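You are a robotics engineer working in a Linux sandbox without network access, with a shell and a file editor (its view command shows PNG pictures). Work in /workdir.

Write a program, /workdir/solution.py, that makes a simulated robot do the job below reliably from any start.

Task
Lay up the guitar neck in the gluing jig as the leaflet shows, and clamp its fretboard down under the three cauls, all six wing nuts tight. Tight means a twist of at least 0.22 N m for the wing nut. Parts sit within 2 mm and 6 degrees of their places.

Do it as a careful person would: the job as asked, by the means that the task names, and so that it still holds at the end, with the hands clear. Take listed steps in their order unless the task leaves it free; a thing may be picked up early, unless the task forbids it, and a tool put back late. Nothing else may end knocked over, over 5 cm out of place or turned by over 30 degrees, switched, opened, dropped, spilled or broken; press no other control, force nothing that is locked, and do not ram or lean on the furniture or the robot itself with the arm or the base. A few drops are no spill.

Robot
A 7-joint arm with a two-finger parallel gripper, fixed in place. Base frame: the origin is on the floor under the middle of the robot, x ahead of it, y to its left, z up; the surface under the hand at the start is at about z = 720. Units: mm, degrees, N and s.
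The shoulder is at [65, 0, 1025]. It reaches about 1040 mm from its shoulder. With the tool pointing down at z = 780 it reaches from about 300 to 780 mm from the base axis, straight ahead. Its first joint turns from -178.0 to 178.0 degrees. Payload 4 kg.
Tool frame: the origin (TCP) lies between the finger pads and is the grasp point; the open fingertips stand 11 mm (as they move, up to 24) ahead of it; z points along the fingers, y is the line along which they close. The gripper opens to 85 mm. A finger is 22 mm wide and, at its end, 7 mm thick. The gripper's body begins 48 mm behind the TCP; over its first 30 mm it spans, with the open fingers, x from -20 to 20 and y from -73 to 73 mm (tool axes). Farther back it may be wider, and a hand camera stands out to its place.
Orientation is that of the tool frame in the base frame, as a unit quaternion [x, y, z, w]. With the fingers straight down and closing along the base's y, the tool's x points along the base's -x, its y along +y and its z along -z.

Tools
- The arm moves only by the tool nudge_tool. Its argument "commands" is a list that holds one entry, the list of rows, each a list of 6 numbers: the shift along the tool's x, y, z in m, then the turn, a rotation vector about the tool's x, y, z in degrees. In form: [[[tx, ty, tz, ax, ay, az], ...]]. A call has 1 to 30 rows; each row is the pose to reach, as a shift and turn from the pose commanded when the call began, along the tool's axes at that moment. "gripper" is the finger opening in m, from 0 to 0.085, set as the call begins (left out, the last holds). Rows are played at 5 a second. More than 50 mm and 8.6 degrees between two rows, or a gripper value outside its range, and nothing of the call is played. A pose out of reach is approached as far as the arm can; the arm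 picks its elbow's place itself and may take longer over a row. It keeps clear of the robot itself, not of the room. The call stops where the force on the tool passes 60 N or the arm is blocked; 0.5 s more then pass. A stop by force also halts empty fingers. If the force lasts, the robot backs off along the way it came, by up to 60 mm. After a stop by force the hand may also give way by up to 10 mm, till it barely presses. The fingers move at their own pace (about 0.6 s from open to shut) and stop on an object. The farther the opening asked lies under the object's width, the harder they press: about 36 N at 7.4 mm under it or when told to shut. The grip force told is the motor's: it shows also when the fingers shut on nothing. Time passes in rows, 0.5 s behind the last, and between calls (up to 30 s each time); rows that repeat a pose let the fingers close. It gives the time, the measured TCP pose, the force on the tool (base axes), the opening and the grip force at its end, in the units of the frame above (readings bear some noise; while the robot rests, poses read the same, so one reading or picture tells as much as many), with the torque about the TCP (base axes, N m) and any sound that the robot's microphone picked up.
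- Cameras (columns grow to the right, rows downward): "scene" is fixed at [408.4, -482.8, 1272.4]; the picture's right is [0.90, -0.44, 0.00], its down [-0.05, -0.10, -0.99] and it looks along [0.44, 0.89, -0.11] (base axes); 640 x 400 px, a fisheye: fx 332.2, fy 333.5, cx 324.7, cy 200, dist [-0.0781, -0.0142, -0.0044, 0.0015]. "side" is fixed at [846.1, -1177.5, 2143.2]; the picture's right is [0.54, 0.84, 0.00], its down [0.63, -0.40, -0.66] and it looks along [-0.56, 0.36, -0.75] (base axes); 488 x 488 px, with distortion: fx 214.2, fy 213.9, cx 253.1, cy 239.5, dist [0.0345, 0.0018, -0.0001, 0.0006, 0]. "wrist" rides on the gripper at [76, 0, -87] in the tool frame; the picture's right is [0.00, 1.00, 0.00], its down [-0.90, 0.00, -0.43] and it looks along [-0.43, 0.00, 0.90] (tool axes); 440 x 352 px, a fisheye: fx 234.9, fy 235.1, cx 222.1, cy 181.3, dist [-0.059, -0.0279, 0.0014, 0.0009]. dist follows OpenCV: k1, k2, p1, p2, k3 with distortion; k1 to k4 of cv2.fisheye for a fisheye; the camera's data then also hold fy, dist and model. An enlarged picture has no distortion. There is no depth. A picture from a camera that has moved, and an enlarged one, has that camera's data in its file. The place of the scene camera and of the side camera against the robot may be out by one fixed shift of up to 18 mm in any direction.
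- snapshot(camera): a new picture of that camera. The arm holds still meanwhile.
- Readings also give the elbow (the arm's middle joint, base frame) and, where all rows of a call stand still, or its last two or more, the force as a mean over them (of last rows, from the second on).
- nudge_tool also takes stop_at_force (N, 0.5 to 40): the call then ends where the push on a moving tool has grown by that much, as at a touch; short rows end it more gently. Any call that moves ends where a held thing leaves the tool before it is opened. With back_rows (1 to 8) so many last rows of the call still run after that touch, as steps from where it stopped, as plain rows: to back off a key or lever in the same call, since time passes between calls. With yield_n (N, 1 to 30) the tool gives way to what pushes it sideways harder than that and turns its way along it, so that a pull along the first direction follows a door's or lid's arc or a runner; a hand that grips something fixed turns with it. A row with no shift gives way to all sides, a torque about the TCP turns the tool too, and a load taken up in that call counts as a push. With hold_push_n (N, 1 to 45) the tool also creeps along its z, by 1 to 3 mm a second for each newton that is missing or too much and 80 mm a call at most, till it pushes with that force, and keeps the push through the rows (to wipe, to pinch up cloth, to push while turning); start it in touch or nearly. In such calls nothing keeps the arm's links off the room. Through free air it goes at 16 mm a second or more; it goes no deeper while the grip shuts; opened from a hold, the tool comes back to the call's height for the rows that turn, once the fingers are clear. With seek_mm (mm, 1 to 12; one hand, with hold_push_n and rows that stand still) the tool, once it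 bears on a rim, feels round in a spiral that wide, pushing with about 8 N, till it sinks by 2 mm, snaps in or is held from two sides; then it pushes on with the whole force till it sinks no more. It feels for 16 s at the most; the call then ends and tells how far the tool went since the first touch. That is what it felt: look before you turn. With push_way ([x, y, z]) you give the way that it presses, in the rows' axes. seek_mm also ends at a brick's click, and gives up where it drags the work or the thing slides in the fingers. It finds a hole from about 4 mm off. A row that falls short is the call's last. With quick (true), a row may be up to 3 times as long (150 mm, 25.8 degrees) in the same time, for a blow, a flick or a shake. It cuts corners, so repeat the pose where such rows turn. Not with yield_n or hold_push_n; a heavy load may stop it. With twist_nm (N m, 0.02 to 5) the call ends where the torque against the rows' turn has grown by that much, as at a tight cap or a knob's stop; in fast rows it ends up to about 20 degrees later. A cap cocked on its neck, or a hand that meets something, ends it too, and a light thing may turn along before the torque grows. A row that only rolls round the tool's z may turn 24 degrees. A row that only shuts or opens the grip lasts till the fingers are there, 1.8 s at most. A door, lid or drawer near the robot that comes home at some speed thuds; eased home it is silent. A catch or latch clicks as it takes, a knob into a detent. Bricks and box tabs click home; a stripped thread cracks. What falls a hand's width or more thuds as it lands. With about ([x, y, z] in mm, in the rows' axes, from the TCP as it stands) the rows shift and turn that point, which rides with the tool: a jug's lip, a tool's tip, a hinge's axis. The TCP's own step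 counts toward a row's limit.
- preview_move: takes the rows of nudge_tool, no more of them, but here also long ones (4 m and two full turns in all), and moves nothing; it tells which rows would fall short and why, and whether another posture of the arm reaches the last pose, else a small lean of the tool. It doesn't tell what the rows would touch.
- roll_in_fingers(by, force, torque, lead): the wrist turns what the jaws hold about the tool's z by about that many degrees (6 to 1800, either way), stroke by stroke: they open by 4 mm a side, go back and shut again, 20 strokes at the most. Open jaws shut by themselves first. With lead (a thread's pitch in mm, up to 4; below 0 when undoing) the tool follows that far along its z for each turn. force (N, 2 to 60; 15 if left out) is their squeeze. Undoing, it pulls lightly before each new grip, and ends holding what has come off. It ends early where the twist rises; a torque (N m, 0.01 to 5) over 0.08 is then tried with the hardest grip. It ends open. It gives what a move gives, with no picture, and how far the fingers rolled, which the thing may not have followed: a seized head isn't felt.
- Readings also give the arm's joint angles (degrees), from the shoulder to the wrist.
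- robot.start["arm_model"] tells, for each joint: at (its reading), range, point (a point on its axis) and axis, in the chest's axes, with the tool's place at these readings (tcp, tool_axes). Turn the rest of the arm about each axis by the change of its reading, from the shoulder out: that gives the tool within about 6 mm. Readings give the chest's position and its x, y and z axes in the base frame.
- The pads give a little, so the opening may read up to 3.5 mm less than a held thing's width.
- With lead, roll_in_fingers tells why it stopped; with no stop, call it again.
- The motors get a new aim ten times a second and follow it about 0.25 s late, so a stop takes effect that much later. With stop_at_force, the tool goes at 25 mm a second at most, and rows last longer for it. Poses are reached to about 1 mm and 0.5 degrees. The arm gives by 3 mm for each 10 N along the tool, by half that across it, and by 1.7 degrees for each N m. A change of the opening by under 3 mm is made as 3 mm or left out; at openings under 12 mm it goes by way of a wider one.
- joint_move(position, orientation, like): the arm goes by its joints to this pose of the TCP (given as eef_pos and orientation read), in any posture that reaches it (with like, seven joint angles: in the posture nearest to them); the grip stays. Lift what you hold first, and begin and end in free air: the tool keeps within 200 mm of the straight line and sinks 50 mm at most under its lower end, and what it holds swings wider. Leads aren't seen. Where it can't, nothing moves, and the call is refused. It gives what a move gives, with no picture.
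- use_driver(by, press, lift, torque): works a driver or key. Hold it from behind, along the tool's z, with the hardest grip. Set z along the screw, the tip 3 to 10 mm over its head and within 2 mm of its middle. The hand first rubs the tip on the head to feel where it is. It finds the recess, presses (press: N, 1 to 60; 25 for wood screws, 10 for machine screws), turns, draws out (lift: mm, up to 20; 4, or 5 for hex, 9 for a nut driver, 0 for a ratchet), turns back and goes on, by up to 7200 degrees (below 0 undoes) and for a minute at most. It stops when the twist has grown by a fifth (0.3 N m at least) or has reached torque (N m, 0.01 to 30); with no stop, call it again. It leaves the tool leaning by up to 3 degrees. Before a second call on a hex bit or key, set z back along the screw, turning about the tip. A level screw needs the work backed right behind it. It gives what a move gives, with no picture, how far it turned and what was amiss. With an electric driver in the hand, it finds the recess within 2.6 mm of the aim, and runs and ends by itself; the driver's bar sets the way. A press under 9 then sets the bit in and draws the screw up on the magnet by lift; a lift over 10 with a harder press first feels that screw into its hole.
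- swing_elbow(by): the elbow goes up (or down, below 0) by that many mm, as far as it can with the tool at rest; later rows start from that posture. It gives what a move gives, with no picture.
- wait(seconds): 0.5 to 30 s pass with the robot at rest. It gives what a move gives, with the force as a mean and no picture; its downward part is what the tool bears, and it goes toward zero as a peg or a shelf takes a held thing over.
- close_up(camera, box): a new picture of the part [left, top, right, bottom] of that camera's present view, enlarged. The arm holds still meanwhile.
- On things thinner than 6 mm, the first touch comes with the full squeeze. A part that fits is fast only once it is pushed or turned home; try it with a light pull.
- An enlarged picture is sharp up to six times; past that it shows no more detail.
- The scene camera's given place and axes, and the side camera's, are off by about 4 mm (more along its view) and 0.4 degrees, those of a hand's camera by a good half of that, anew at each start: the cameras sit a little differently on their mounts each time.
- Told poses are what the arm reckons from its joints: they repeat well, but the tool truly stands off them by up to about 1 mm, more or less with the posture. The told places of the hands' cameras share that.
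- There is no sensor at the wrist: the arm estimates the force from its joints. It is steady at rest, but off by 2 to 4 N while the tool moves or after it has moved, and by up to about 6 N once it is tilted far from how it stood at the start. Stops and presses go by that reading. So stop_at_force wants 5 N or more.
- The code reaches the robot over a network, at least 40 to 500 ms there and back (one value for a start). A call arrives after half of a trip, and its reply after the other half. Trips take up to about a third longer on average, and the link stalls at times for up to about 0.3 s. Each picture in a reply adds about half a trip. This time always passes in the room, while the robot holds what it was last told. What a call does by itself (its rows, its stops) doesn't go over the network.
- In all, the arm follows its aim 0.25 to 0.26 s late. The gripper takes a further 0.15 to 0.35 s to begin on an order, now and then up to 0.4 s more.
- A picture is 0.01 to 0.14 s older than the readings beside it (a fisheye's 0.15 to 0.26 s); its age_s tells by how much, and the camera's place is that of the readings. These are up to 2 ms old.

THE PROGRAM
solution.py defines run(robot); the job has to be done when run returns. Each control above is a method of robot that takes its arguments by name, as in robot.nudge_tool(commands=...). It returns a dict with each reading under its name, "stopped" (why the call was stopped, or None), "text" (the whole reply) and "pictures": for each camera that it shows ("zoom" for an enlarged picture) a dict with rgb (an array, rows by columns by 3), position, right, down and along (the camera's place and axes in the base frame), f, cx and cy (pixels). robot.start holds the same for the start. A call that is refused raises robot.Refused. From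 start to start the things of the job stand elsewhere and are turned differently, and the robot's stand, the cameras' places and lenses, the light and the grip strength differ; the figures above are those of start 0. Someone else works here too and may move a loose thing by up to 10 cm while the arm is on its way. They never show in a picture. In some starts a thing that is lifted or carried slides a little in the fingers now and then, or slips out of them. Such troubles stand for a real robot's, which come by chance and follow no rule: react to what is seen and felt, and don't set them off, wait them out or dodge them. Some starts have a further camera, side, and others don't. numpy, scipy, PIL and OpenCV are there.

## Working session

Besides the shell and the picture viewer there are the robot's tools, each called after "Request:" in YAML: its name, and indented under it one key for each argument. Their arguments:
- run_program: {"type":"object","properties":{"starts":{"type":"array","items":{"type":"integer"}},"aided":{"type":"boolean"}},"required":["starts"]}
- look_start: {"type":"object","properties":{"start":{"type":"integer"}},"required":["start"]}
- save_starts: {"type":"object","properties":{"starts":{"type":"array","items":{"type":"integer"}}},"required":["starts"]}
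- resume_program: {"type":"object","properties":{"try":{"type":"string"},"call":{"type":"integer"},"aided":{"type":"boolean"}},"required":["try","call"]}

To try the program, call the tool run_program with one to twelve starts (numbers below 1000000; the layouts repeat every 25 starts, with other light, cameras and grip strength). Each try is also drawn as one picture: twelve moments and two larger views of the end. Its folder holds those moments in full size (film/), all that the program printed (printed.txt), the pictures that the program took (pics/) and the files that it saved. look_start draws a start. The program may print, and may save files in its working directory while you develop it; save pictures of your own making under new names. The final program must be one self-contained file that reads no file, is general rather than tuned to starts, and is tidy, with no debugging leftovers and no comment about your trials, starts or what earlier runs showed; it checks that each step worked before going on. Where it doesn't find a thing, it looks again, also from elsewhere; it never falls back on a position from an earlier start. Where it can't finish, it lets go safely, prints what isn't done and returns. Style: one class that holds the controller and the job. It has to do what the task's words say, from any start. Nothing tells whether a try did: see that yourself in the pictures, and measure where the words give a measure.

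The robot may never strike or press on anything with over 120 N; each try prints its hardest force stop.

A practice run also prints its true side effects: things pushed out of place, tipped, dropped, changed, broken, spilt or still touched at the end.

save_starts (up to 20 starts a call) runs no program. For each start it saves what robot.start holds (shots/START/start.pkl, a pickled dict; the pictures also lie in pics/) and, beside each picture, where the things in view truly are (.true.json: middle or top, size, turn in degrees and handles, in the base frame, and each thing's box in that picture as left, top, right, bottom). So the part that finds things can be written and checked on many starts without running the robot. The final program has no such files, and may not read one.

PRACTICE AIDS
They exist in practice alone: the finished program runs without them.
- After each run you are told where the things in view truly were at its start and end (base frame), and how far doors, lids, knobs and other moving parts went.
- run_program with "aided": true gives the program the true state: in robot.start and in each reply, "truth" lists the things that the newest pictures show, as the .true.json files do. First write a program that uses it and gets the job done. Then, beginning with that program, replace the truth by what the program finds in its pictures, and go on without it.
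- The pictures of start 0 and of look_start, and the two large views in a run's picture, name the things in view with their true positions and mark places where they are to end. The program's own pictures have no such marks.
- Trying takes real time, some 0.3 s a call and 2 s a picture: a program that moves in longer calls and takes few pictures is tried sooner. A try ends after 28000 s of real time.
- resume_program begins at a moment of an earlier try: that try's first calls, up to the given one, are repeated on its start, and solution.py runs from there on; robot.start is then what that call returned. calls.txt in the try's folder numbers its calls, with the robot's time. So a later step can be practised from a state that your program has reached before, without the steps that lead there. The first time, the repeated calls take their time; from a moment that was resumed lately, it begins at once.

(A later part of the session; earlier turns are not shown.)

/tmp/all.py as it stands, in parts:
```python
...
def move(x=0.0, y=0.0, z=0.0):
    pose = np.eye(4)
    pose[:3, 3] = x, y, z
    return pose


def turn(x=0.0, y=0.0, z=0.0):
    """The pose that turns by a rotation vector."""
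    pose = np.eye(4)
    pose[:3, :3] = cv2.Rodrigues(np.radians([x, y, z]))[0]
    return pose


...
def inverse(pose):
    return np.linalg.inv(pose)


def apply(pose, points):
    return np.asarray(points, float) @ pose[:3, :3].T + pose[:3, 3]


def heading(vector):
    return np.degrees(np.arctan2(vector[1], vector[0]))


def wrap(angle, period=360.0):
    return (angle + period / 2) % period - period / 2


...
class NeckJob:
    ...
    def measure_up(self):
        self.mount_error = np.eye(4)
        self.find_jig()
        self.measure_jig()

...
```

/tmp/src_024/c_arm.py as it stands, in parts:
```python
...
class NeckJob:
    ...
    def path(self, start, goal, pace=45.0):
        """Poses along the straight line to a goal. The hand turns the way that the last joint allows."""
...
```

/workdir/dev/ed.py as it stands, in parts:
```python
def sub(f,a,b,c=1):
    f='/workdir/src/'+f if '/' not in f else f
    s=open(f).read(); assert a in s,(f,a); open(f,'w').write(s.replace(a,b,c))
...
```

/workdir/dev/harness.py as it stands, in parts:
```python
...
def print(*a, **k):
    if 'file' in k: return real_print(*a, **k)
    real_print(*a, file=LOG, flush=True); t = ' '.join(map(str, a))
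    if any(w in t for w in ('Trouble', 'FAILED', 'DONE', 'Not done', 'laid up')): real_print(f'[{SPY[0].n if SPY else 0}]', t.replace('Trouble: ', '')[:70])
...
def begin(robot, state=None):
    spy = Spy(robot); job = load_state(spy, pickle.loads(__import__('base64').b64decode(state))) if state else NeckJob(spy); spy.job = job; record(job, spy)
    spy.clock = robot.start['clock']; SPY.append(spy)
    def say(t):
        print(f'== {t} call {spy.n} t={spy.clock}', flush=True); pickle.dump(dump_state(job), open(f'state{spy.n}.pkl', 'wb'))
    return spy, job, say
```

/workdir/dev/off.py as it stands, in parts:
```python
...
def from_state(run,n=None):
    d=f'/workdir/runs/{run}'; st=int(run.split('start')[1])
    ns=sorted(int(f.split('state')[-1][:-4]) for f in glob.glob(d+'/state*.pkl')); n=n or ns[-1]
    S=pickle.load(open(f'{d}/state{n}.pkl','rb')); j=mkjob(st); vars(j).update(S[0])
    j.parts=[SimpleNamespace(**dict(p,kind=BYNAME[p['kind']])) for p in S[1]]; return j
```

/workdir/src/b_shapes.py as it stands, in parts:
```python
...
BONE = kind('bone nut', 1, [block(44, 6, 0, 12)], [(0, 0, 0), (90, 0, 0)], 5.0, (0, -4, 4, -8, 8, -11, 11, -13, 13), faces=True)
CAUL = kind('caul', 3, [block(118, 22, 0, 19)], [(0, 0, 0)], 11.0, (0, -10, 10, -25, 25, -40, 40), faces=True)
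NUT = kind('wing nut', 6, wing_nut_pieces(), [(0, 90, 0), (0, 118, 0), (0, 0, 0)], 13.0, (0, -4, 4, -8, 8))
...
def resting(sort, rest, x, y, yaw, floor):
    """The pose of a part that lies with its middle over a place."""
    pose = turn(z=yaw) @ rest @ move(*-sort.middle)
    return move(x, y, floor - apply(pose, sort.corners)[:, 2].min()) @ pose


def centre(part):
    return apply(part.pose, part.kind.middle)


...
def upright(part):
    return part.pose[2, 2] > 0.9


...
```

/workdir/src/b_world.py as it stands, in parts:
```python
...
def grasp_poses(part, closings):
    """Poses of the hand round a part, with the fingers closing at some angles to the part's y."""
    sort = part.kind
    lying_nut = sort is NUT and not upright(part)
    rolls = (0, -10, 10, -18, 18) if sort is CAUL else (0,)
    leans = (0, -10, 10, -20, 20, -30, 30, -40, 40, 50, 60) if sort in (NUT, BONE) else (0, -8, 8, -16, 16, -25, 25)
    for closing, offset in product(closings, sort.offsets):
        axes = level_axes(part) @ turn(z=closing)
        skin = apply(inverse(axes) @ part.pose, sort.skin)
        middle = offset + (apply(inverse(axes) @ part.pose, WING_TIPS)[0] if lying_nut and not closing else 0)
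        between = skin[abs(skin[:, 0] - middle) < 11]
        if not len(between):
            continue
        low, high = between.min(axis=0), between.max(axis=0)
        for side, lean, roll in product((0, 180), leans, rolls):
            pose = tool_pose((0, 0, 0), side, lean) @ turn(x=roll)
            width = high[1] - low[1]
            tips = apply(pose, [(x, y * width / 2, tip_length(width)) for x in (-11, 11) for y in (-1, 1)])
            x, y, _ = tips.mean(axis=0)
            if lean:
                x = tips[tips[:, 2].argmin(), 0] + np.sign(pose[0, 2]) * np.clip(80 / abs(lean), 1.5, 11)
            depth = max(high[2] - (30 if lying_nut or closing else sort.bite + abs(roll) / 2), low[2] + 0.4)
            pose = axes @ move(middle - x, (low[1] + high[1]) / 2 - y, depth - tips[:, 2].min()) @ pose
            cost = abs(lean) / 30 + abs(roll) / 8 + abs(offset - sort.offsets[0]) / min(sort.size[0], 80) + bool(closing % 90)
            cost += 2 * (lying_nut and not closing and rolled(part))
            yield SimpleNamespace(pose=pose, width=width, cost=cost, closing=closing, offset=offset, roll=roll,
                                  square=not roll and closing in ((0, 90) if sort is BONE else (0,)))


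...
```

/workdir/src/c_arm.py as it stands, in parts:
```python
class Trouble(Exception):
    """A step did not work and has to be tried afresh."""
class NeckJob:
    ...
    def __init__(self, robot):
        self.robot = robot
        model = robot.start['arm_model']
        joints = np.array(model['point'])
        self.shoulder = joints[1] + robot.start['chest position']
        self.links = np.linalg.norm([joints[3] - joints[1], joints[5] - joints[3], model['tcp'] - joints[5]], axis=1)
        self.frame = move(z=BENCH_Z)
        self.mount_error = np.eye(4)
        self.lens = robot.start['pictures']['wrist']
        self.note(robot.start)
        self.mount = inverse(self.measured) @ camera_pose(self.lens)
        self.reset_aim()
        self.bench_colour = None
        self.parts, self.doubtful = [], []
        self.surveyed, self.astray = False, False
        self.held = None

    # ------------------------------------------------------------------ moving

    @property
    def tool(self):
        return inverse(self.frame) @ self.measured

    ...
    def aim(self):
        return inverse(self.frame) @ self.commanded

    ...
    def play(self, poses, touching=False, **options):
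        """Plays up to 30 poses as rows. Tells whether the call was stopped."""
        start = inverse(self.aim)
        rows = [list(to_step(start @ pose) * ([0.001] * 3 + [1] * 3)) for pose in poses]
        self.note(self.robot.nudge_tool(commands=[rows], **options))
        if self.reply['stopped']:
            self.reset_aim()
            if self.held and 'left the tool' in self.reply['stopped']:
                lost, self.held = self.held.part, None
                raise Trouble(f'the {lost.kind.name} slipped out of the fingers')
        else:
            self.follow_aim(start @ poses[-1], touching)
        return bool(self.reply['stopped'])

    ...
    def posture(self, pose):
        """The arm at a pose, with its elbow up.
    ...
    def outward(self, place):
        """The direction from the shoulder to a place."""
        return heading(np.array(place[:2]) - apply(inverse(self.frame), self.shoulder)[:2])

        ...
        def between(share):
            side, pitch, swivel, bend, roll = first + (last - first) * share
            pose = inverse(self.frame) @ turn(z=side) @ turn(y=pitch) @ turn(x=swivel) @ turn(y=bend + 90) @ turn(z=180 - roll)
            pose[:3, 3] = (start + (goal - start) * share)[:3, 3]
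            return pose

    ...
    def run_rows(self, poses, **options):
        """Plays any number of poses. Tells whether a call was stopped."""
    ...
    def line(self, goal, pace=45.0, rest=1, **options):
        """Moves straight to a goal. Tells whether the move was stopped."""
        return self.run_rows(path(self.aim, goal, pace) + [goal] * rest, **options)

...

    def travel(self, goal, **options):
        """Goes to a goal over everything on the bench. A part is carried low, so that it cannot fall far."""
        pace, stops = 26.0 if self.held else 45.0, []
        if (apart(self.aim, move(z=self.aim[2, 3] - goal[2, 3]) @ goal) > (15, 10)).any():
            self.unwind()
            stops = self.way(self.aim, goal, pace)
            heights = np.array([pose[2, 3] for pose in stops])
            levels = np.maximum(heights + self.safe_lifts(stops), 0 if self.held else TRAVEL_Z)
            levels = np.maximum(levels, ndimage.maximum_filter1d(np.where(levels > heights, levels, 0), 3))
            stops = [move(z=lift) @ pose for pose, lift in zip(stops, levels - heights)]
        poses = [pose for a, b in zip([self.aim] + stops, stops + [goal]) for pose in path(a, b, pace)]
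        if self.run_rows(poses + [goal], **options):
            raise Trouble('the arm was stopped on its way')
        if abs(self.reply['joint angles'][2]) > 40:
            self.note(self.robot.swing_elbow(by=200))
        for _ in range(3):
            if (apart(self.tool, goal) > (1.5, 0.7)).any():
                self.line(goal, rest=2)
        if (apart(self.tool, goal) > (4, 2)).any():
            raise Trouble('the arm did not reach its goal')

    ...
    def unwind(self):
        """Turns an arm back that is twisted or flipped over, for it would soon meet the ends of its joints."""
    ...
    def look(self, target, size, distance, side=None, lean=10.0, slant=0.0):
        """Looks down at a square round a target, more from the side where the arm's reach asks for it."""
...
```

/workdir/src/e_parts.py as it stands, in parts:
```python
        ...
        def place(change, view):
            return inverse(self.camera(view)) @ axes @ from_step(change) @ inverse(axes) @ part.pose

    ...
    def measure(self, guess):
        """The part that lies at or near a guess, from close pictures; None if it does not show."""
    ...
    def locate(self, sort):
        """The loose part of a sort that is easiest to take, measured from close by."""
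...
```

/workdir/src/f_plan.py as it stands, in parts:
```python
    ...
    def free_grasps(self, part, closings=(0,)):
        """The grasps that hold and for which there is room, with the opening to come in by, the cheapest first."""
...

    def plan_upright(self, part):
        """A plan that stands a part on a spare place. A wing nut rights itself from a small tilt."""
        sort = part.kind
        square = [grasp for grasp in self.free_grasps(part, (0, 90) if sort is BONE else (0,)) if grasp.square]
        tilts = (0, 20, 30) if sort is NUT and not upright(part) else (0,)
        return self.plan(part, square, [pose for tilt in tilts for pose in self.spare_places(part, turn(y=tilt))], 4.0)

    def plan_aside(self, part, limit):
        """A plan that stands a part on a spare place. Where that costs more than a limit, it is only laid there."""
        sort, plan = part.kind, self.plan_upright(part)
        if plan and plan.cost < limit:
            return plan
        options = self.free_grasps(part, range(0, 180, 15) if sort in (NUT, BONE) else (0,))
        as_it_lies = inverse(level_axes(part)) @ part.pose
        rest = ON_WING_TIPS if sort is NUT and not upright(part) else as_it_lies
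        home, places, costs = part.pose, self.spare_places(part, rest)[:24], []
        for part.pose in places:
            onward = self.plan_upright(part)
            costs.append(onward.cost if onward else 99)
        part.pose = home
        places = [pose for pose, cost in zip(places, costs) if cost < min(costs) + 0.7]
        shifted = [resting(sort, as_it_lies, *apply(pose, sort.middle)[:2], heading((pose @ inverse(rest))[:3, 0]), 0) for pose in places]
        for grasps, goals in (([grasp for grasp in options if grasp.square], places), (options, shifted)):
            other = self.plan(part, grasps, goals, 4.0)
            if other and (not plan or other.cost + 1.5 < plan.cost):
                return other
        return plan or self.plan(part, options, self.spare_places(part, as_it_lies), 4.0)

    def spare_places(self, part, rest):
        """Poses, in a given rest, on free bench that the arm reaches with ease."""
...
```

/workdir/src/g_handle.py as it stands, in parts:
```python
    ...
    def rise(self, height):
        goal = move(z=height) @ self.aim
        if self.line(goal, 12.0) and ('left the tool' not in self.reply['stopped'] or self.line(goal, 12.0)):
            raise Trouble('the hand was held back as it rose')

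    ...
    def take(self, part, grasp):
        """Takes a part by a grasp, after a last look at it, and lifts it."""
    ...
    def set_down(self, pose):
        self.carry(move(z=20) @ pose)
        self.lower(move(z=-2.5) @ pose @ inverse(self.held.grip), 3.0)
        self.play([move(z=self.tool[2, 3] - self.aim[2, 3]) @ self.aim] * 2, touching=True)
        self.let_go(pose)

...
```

```bash
cd /workdir/dev; for r in 31 35; do grep -B9 -A9 'has not run down' ../runs/027_start$r/log.txt | cut -c1-120; echo; done; grep -h 'stopped in row.*left the tool' ../runs/02[67]_*/moves.txt | grep -v "'commands': 2}" | sed -E "s/nudge_tool//; s/F \[.*gap/gap/; s/\[[-0-9, ]*\] stopped/ /; s/: the held.*//" | cut -c1-120
```

```text
  [239] INHAND wing nut [-4.1  0.4  0.7] tilt 2
  [247] settle wing nut at [-127.2 -133.1   11.9] tilt 2 share 0.16 score 0.09
  [247] settle wing nut at [-138.9 -131.4   11. ] tilt 1 share 0.92 score 0.82
   poke 0.0 0.0 0.0 6.57
   poke -0.7 1.2124 0.0 7.07
   poke -0.7 -1.2124 0.0 6.87
   poke 0.7 1.2124 0.0 6.27
   stroke 177 True -0.1 18.7 0.1 [-0.3 -0.9 -0.3] 71.3
   nut height 70.9 reckoned 71.3 lean 0 
Trouble: the wing nut has not run down its thread.
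   nut height 66.5 reckoned 66.5 lean 0 
== fit_nut call 303 t=656.4
  [323] settle wing nut at [-483.3 -210.7    7.9] tilt 89 share 0.57 score 0.83
  [323] settle wing nut at [-483.3 -210.7    7.9] tilt 89 share 0.57 score 0.83
  [343] settle wing nut at [-482.4 -210.3    9.9] tilt 89 share 0.97 score 0.90
  [352] INHAND wing nut [-3.5  0.4  0.2] tilt 2
  [361] settle wing nut at [-128.3 -167.3    9.2] tilt 92 share 0.15 score 0.14
  [361] settle wing nut at [-136.1 -170.4   11.9] tilt 1 share 0.99 score 0.81
   poke 0.0 0.0 0.0 7.08

  [985] settle wing nut at [-481.5  -61.     8.4] tilt 89 share 0.98 score 0.94
  [993] INHAND wing nut [-1.3 -0.1  2.3] tilt 1
  [1001] settle wing nut at [ -77.8 -169.9    7.2] tilt 62 share 0.26 score 0.28
  [1001] settle wing nut at [ -83.1 -169.9    8.9] tilt 1 share 0.92 score 0.79
   poke 0.0 0.0 0.0 7.84
   poke -0.7 1.2124 0.0 7.54
   poke -0.7 -1.2124 0.0 7.74
   stroke 25 True -0.07 18.7 0.0 [ 0.1  0.1 -0.6] 71.7
   nut height 71.6 reckoned 71.7 lean 0 
Trouble: the wing nut has not run down its thread.
   nut height 66.8 reckoned 66.7 lean 0 
== fit_nut call 1060 t=2522.0
  [1080] settle wing nut at [-386.2  -77.2    7.6] tilt 90 share 0.97 score 0.92
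  [1088] INHAND wing nut [ 3.  -2.8  0.3] tilt -1
  [1096] settle wing nut at [ -65.1 -167.8    6.2] tilt 92 share 0.82 score 0.90
  [1096] settle wing nut at [ -65.1 -167.8    6.3] tilt 90 share 0.80 score 0.89
  [1103] settle wing nut at [ -68.7 -166.7    5.5] tilt 120 share 0.88 score 0.93
  [1119] settle wing nut at [ -71.  -171.8    7.2] tilt 7 share 0.18 score 0.09
  [1119] settle wing nut at [ -65.8 -162.1    9. ] tilt 1 share 0.96 score 0.75

75 169.6  {'commands': 4} p [-54.5, -96.2, 61.9] gap 0.0 27.7   in row 4
228 485.8  {'commands': 16} p [234.7, -91.8, 101.9] gap 12.1 0.0   in row 9
667 1617.1  {'commands': 4} p [-84.5, -180.4, 47.9] gap 27.2 0.0   in row 4
287 610.4  {'commands': 4} p [-63.9, -177.0, 47.7] gap 28.1 0.1   in row 4
526 1201.2  {'commands': 4} p [-170.3, -47.3, 116.1] gap 28.1 1.3   in row 4
953 2277.4  {'commands': 4} p [170.1, 46.5, 121.1] gap 19.1 0.1   in row 4
964 2299.5  {'commands': 4} p [170.6, 46.8, 121.0] gap 19.1 0.1   in row 4
975 2321.3  {'commands': 4} p [-170.3, -47.3, 116.3] gap 28.9 0.1   in row 4
986 2339.7  {'commands': 4} p [0.5, -47.4, 117.5] gap 28.5 1.7   in row 4
1002 2369.8  {'commands': 4} p [170.4, 47.0, 120.0] gap 25.4 2.2   in row 4
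386 972.2  {'commands': 4} p [-172.5, -48.7, 104.4] gap 20.1 0.0   in row 3
567 1494.3  {'commands': 4} p [-0.6, 49.2, 118.9] gap 19.5 0.0   in row 4
573 1504.6  {'commands': 4} p [-0.2, -44.7, 118.4] gap 19.1 1.0   in row 4
579 1515.2  {'commands': 4} p [-0.5, 48.3, 119.5] gap 18.8 0.0   in row 4
802 2126.9  {'commands': 4} p [-0.2, -45.9, 117.5] gap 15.8 0.0   in row 4
808 2137.3  {'commands': 4} p [0.4, 48.6, 119.1] gap 19.1 0.1   in row 4
814 2148.8  {'commands': 4} p [168.3, -46.8, 116.6] gap 20.1 0.1   in row 4
389 935.0  {'commands': 4} p [-169.4, -45.5, 116.2] gap 19.2 0.1   in row 3
556 1389.7  {'commands': 4} p [-0.2, -47.1, 116.6] gap 18.9 0.0   in row 4
761 1940.0  {'commands': 4} p [169.8, -46.6, 115.6] gap 18.9 0.0   in row 3
95 218.5  {'commands': 4} p [-54.9, -129.8, 62.0] gap 0.0 19.9   in row 4
407 916.9  {'commands': 8, 'stop_at_force': 18.0} p [-67.1, -168.4, 27.0] gap 0.0 20.4   in row 6
441 986.5  {'commands': 1, 'gripper': 0.0} p [-44.3, -171.1, 26.4] gap 3.2 20.7   in row 1
488 1070.3  {'commands': 21} p [-235.9, -139.7, 60.0] gap 28.4 0.1   in row 11
729 1634.6  {'commands': 17} p [-81.0, -170.2, 38.7] gap 25.6 0.0   in row 17
1184 2741.0  {'commands': 25} p [-182.6, -128.3, 77.3] gap 27.2 0.1   in row 6
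59 140.1  {'commands': 28, 'stop_at_force': 25} p [-16.1, 0.2, 65.5] gap 0.0 25.5   in row 28
270 595.1  {'commands': 15} p [-143.4, -65.4, 122.6] gap 27.3 0.0   in row 9
1149 2770.8  {'commands': 4} p [-170.7, 47.8, 116.8] gap 19.2 0.0   in row 4
1177 2829.4  {'commands': 4} p [168.9, -45.3, 118.1] gap 18.4 0.1   in row 4
1184 2842.8  {'commands': 4} p [168.4, 43.4, 104.2] gap 19.9 3.8   in row 2
57 149.6  {'commands': 28, 'stop_at_force': 25} p [-15.5, -0.2, 66.3] gap 0.0 29.6   in row 20
57 149.7  {'commands': 28, 'stop_at_force': 25} p [-16.2, -0.9, 64.8] gap 0.0 22.5   in row 21
437 1007.5  {'commands': 4} p [-170.2, -46.8, 117.7] gap 15.1 0.0   in row 4
443 1020.5  {'commands': 4} p [-170.2, 47.3, 117.2] gap 28.1 0.1   in row 4
843 2093.4  {'commands': 4} p [170.4, -45.2, 108.0] gap 18.7 1.0   in row 4
521 910.6  {'commands': 5} p [-164.7, -4.0, 156.2] gap 11.6 0.1   in row 5
787 2001.7  {'commands': 4} p [0.4, 48.2, 117.7] gap 16.4 0.1   in row 4
1055 2759.6  {'commands': 4} p [-0.3, 46.8, 117.3] gap 17.6 0.1   in row 4
111 239.6  {'commands': 1, 'gripper': 0.0} p [-55.2, -96.3, 41.8] gap 0.0 33.0   in row 1
82 170.2  {'commands': 4} p [-55.2, -96.2, 60.4] gap 0.0 29.4   in row 4
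335 672.9  {'commands': 4} p [253.2, -185.6, 59.1] gap 11.6 0.1   in row 4
446 946.8  {'commands': 18} p [-230.6, -115.4, 92.9] gap 28.4 0.1   in row 8
491 1033.0  {'commands': 13} p [-132.0, -115.4, 105.0] gap 27.2 0.0   in row 7
625 1374.6  {'commands': 4} p [-168.6, -46.2, 117.6] gap 18.8 0.1   in row 4
862 2025.8  {'commands': 4} p [-76.3, -169.2, 49.0] gap 28.0 0.1   in row 4
1051 2544.1  {'commands': 4} p [-169.4, -47.1, 116.8] gap 18.0 0.1   in row 4
653 1524.7  {'commands': 4} p [1.3, -47.0, 116.8] gap 15.3 0.0   in row 4
874 2136.6  {'commands': 4} p [-168.5, -46.3, 96.3] gap 19.7 2.1   in row 1
885 2159.0  {'commands': 4} p [1.9, -46.0, 117.3] gap 27.9 0.1   in row 4
763 2066.4  {'commands': 4} p [167.4, 44.2, 120.7] gap 20.1 0.0   in row 4
799 2137.3  {'commands': 4} p [167.4, 45.0, 124.2] gap 17.1 0.0   in row 4
140 323.8  {'commands': 4} p [-55.0, -130.0, 60.0] gap 0.0 26.3   in row 4
621 1507.5  {'commands': 4} p [-169.8, -46.5, 116.9] gap 27.9 0.0   in row 4
1038 2714.8  {'commands': 4} p [171.2, 47.2, 117.5] gap 26.0 2.4   in row 4
964 2467.3  {'commands': 4} p [170.2, -46.4, 118.1] gap 16.4 0.1   in row 4
986 2512.5  {'commands': 4} p [-0.8, 47.0, 117.1] gap 20.0 1.2   in row 4
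501 1029.5  {'commands': 4} p [191.7, -178.6, 57.3] gap 12.4 0.0   in row 4
725 1612.2  {'commands': 16} p [-71.4, -103.8, 81.7] gap 28.1 0.1   in row 6
1188 2875.8  {'commands': 4} p [169.7, -46.8, 117.2] gap 19.3 0.1   in row 4
```

```bash
cd /workdir/dev; cat > /tmp/e5.py <<'EOF'
import sys; sys.path.insert(0,'/workdir/dev')
from ed import *
sub('c_arm.py','''    def travel(self, goal, **options):
        """Goes to a goal over everything on the bench. A part is carried low, so that it cannot fall far."""
        pace, stops''','''    def route(self, goal):
        """Poses that lead to a goal over everything on the bench. A part is carried low, so that it cannot fall far."""
        pace, stops''')
sub('c_arm.py','''            self.unwind()
            stops''','''            stops''')
sub('c_arm.py','''        poses = [pose for a, b in zip([self.aim] + stops, stops + [goal]) for pose in path(a, b, pace)]
        if self.run_rows(poses + [goal], **options):
            raise Trouble('the arm was stopped on its way')
''','''        return [pose for a, b in zip([self.aim] + stops, stops + [goal]) for pose in path(a, b, pace)] + [goal]

    def travel(self, goal, **options):
        """Goes to a goal through free air. A move that ends early without having met anything is taken up once more."""
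        self.unwind()
        if self.run_rows(self.route(goal), **options):
            if np.linalg.norm(self.reply['wrist_force']) > 8 or 'force' in self.reply['stopped'] or self.run_rows(self.route(goal)):
                raise Trouble('the arm was stopped on its way')
''')
sub('b_world.py','''    rolls = (0, -10, 10, -18, 18) if sort is CAUL else (0,)
''','''    rolls = (0, -10, 10, -18, 18) if sort is CAUL else (0,)
    bite = 30 if lying_nut else 6 if sort is CAUL and not upright(part) else sort.bite
''')
sub('b_world.py','(30 if lying_nut or closing else sort.bite + abs(roll) / 2)','(30 if closing else bite + abs(roll) / 2)')
between('f_plan.py','    def plan_upright','    def plan_aside','''    def plan_upright(self, part):
        """A plan that stands a part on a spare place.

        A wing nut rights itself from a small tilt. An overturned caul is tipped over an edge, onto its next face.
        """
        sort, rests = part.kind, [np.eye(4)]
        square = [grasp for grasp in self.free_grasps(part, (0, 90) if sort is BONE else (0,)) if grasp.square]
        if sort is NUT and not upright(part):
            rests += [turn(y=20), turn(y=30)]
        if sort is CAUL and not upright(part):
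            roll = heading(part.pose[2, [2, 1]])
            rests = [turn(x=roll - np.sign(roll) * (60 if abs(roll) > 135 else 54))]
        return self.plan(part, square, [pose for rest in rests for pose in self.spare_places(part, rest)], 5.0)

''')
sub('g_handle.py','''        self.held = None
        self.rise(35)
''','''        self.held = None
        if abs(self.aim[2, 1]) > 0.5:
            self.line(self.aim @ move(z=-20), 5.0)
        self.rise(35)
''')
sub('g_handle.py','self.play([move(z=self.tool[2, 3] - self.aim[2, 3]) @ self.aim] * 2, touching=True)','''room = 4 * abs(self.aim[2, 1])
        self.play([move(z=self.tool[2, 3] - self.aim[2, 3] + room) @ self.aim] * 2, touching=True)''')
EOF
python3 /tmp/e5.py; cat > exp_f.py <<'EOF'
def run(robot):
    spy, job, say = begin(robot)
    try:
        job.measure_up(); part = job.locate(CAUL); say('found')
        for k in range(4):
            roll = heading(part.pose[2, [2, 1]]); up = upright(part)
            if up:
                part.pose = part.pose @ move(*CAUL.middle) @ turn(x=180) @ move(*-CAUL.middle)
            elif k < 4 and abs(roll) < 135 and k == 1:
                part.pose = part.pose @ move(*CAUL.middle) @ turn(x=0) @ move(*-CAUL.middle)
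            plan = job.plan_upright(part); q = plan.goal @ inverse(part.pose) @ plan.grasp.pose
            print('DONE plan', round(roll), round(plan.cost, 1), job.posture(q).round())
            job.take(part, plan.grasp); job.set_down(plan.goal)
            r = heading(plan.goal[2, [2, 1]]); r = np.round(r / 90) * 90
            c = centre(part); yaw = heading(part.pose[:3, 0])
            guess = SimpleNamespace(kind=CAUL, pose=resting(CAUL, turn(), c[0], c[1], yaw, 0), placed=False); job.parts = [p for p in job.parts if p is not part] + [guess]
            part = job.measure(guess)
            t = min([t for t in spy.truth if 'caul' in t['name']], key=lambda t: np.linalg.norm(apply(inverse(job.frame), t['centre']) - c))
            print('DONE true', t['tilt'], (apply(inverse(job.frame), t['centre']) - c).round(), part and round(part.share, 2))
            job.look(centre(part), 150, 170, job.outward(c), 35, 35)
            c = centre(part); y2 = yaw + wrap(heading(part.pose[:3, 0]) - yaw, 180)
            part.pose = resting(CAUL, turn(x=r), c[0], c[1], y2, 0); say('rolled')
    except Exception: traceback.print_exc(file=__import__('sys').stdout)
EOF
cd ..; dev/build.sh exp_f; cd dev; python3 - <<'EOF'
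from off import *
import time
j=from_state('027_start25',877); j.parts=[]
for r in (90,-90,180):
  out=[]
  for yaw in (0,45,90,135):
    p=SimpleNamespace(kind=CAUL,pose=resting(CAUL,turn(x=r),250,-180,yaw,0),placed=False); j.parts=[p]; t=time.time(); pl=j.plan_upright(p)
    out.append(pl and (round(pl.cost,1),j.posture(pl.goal@inverse(p.pose)@pl.grasp.pose)[4:].round().tolist()))
  print(r,out)
EOF
```

```text
1720 solution.py
90 [(np.float64(2.1), [34.0, 79.0, 69.0]), (np.float64(2.1), [-40.0, 77.0, -65.0]), (np.float64(2.1), [-43.0, 69.0, -71.0]), (np.float64(2.2), [-43.0, 69.0, -71.0])]
-90 [(np.float64(2.2), [49.0, 64.0, 74.0]), (np.float64(2.1), [49.0, 64.0, 74.0]), (np.float64(2.1), [49.0, 64.0, 74.0]), (np.float64(2.0), [34.0, 79.0, 69.0])]
180 [(np.float64(1.6), [35.0, 85.0, 69.0]), (np.float64(1.7), [-39.0, 80.0, -70.0]), (np.float64(1.7), [-39.0, 80.0, -70.0]), (np.float64(1.7), [-39.0, 80.0, -70.0])]
```

```bash
cd /workdir; ls; wc -l src/*.py dev/*.py; cat dev/build.sh; cat dev/exp_f.py
```

```text
__pycache__
dev
pics
runs
scan
shots
solution.py
src
start0
   140 src/a_head.py
   197 src/b_shapes.py
   137 src/b_world.py
   234 src/c_arm.py
    86 src/d_fit.py
    75 src/d_jig.py
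   222 src/e_parts.py
   105 src/f_plan.py
   110 src/g_handle.py
   138 src/h_job.py
   113 src/i_nuts.py
    67 src/j_work.py
   121 dev/base.py
    11 dev/data.py
     6 dev/ed.py
    21 dev/exp_a.py
    38 dev/exp_b.py
    39 dev/exp_c.py
    20 dev/exp_d.py
    22 dev/exp_data.py
    18 dev/exp_e.py
    23 dev/exp_f.py
    21 dev/geo.py
    72 dev/harness.py
    21 dev/lay.py
     3 dev/mkstate.py
    16 dev/mont.py
    36 dev/off.py
    14 dev/pk.py
     1 dev/state.py
    30 dev/t1.py
     9 dev/t10.py
    11 dev/t11.py
    29 dev/t12.py
    14 dev/t13.py
     8 dev/t14.py
     7 dev/t15.py
    15 dev/t16.py
    10 dev/t17.py
     7 dev/t18.py
    15 dev/t19.py
    10 dev/t2.py
    16 dev/t20.py
    22 dev/t21.py
    15 dev/t22.py
    15 dev/t23.py
     8 dev/t24.py
    13 dev/t25.py
     7 dev/t26.py
     9 dev/t27.py
    11 dev/t28.py
     8 dev/t29.py
    18 dev/t3.py
    27 dev/t4.py
    20 dev/t5.py
     9 dev/t6.py
    21 dev/t7.py
     7 dev/t8.py
    17 dev/t9.py
  2535 total
#!/bin/bash
# build.sh [experiment]  -> solution.py
cd /workdir
if [ -z "$1" ]; then cat src/*.py > solution.py; else cat src/*.py dev/harness.py dev/state.py dev/$1.py > solution.py; fi
python3 -m py_compile solution.py && python3 -m pyflakes solution.py 2>/dev/null | grep -i undefined; wc -l solution.py
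def run(robot):
    spy, job, say = begin(robot)
    try:
        job.measure_up(); part = job.locate(CAUL); say('found')
        for k in range(4):
            roll = heading(part.pose[2, [2, 1]]); up = upright(part)
            if up:
                part.pose = part.pose @ move(*CAUL.middle) @ turn(x=180) @ move(*-CAUL.middle)
            elif k < 4 and abs(roll) < 135 and k == 1:
                part.pose = part.pose @ move(*CAUL.middle) @ turn(x=0) @ move(*-CAUL.middle)
            plan = job.plan_upright(part); q = plan.goal @ inverse(part.pose) @ plan.grasp.pose
            print('DONE plan', round(roll), round(plan.cost, 1), job.posture(q).round())
            job.take(part, plan.grasp); job.set_down(plan.goal)
            r = heading(plan.goal[2, [2, 1]]); r = np.round(r / 90) * 90
            c = centre(part); yaw = heading(part.pose[:3, 0])
            guess = SimpleNamespace(kind=CAUL, pose=resting(CAUL, turn(), c[0], c[1], yaw, 0), placed=False); job.parts = [p for p in job.parts if p is not part] + [guess]
            part = job.measure(guess)
            t = min([t for t in spy.truth if 'caul' in t['name']], key=lambda t: np.linalg.norm(apply(inverse(job.frame), t['centre']) - c))
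            print('DONE true', t['tilt'], (apply(inverse(job.frame), t['centre']) - c).round(), part and round(part.share, 2))
            job.look(centre(part), 150, 170, job.outward(c), 35, 35)
            c = centre(part); y2 = yaw + wrap(heading(part.pose[:3, 0]) - yaw, 180)
            part.pose = resting(CAUL, turn(x=r), c[0], c[1], y2, 0); say('rolled')
    except Exception: traceback.print_exc(file=__import__('sys').stdout)
```

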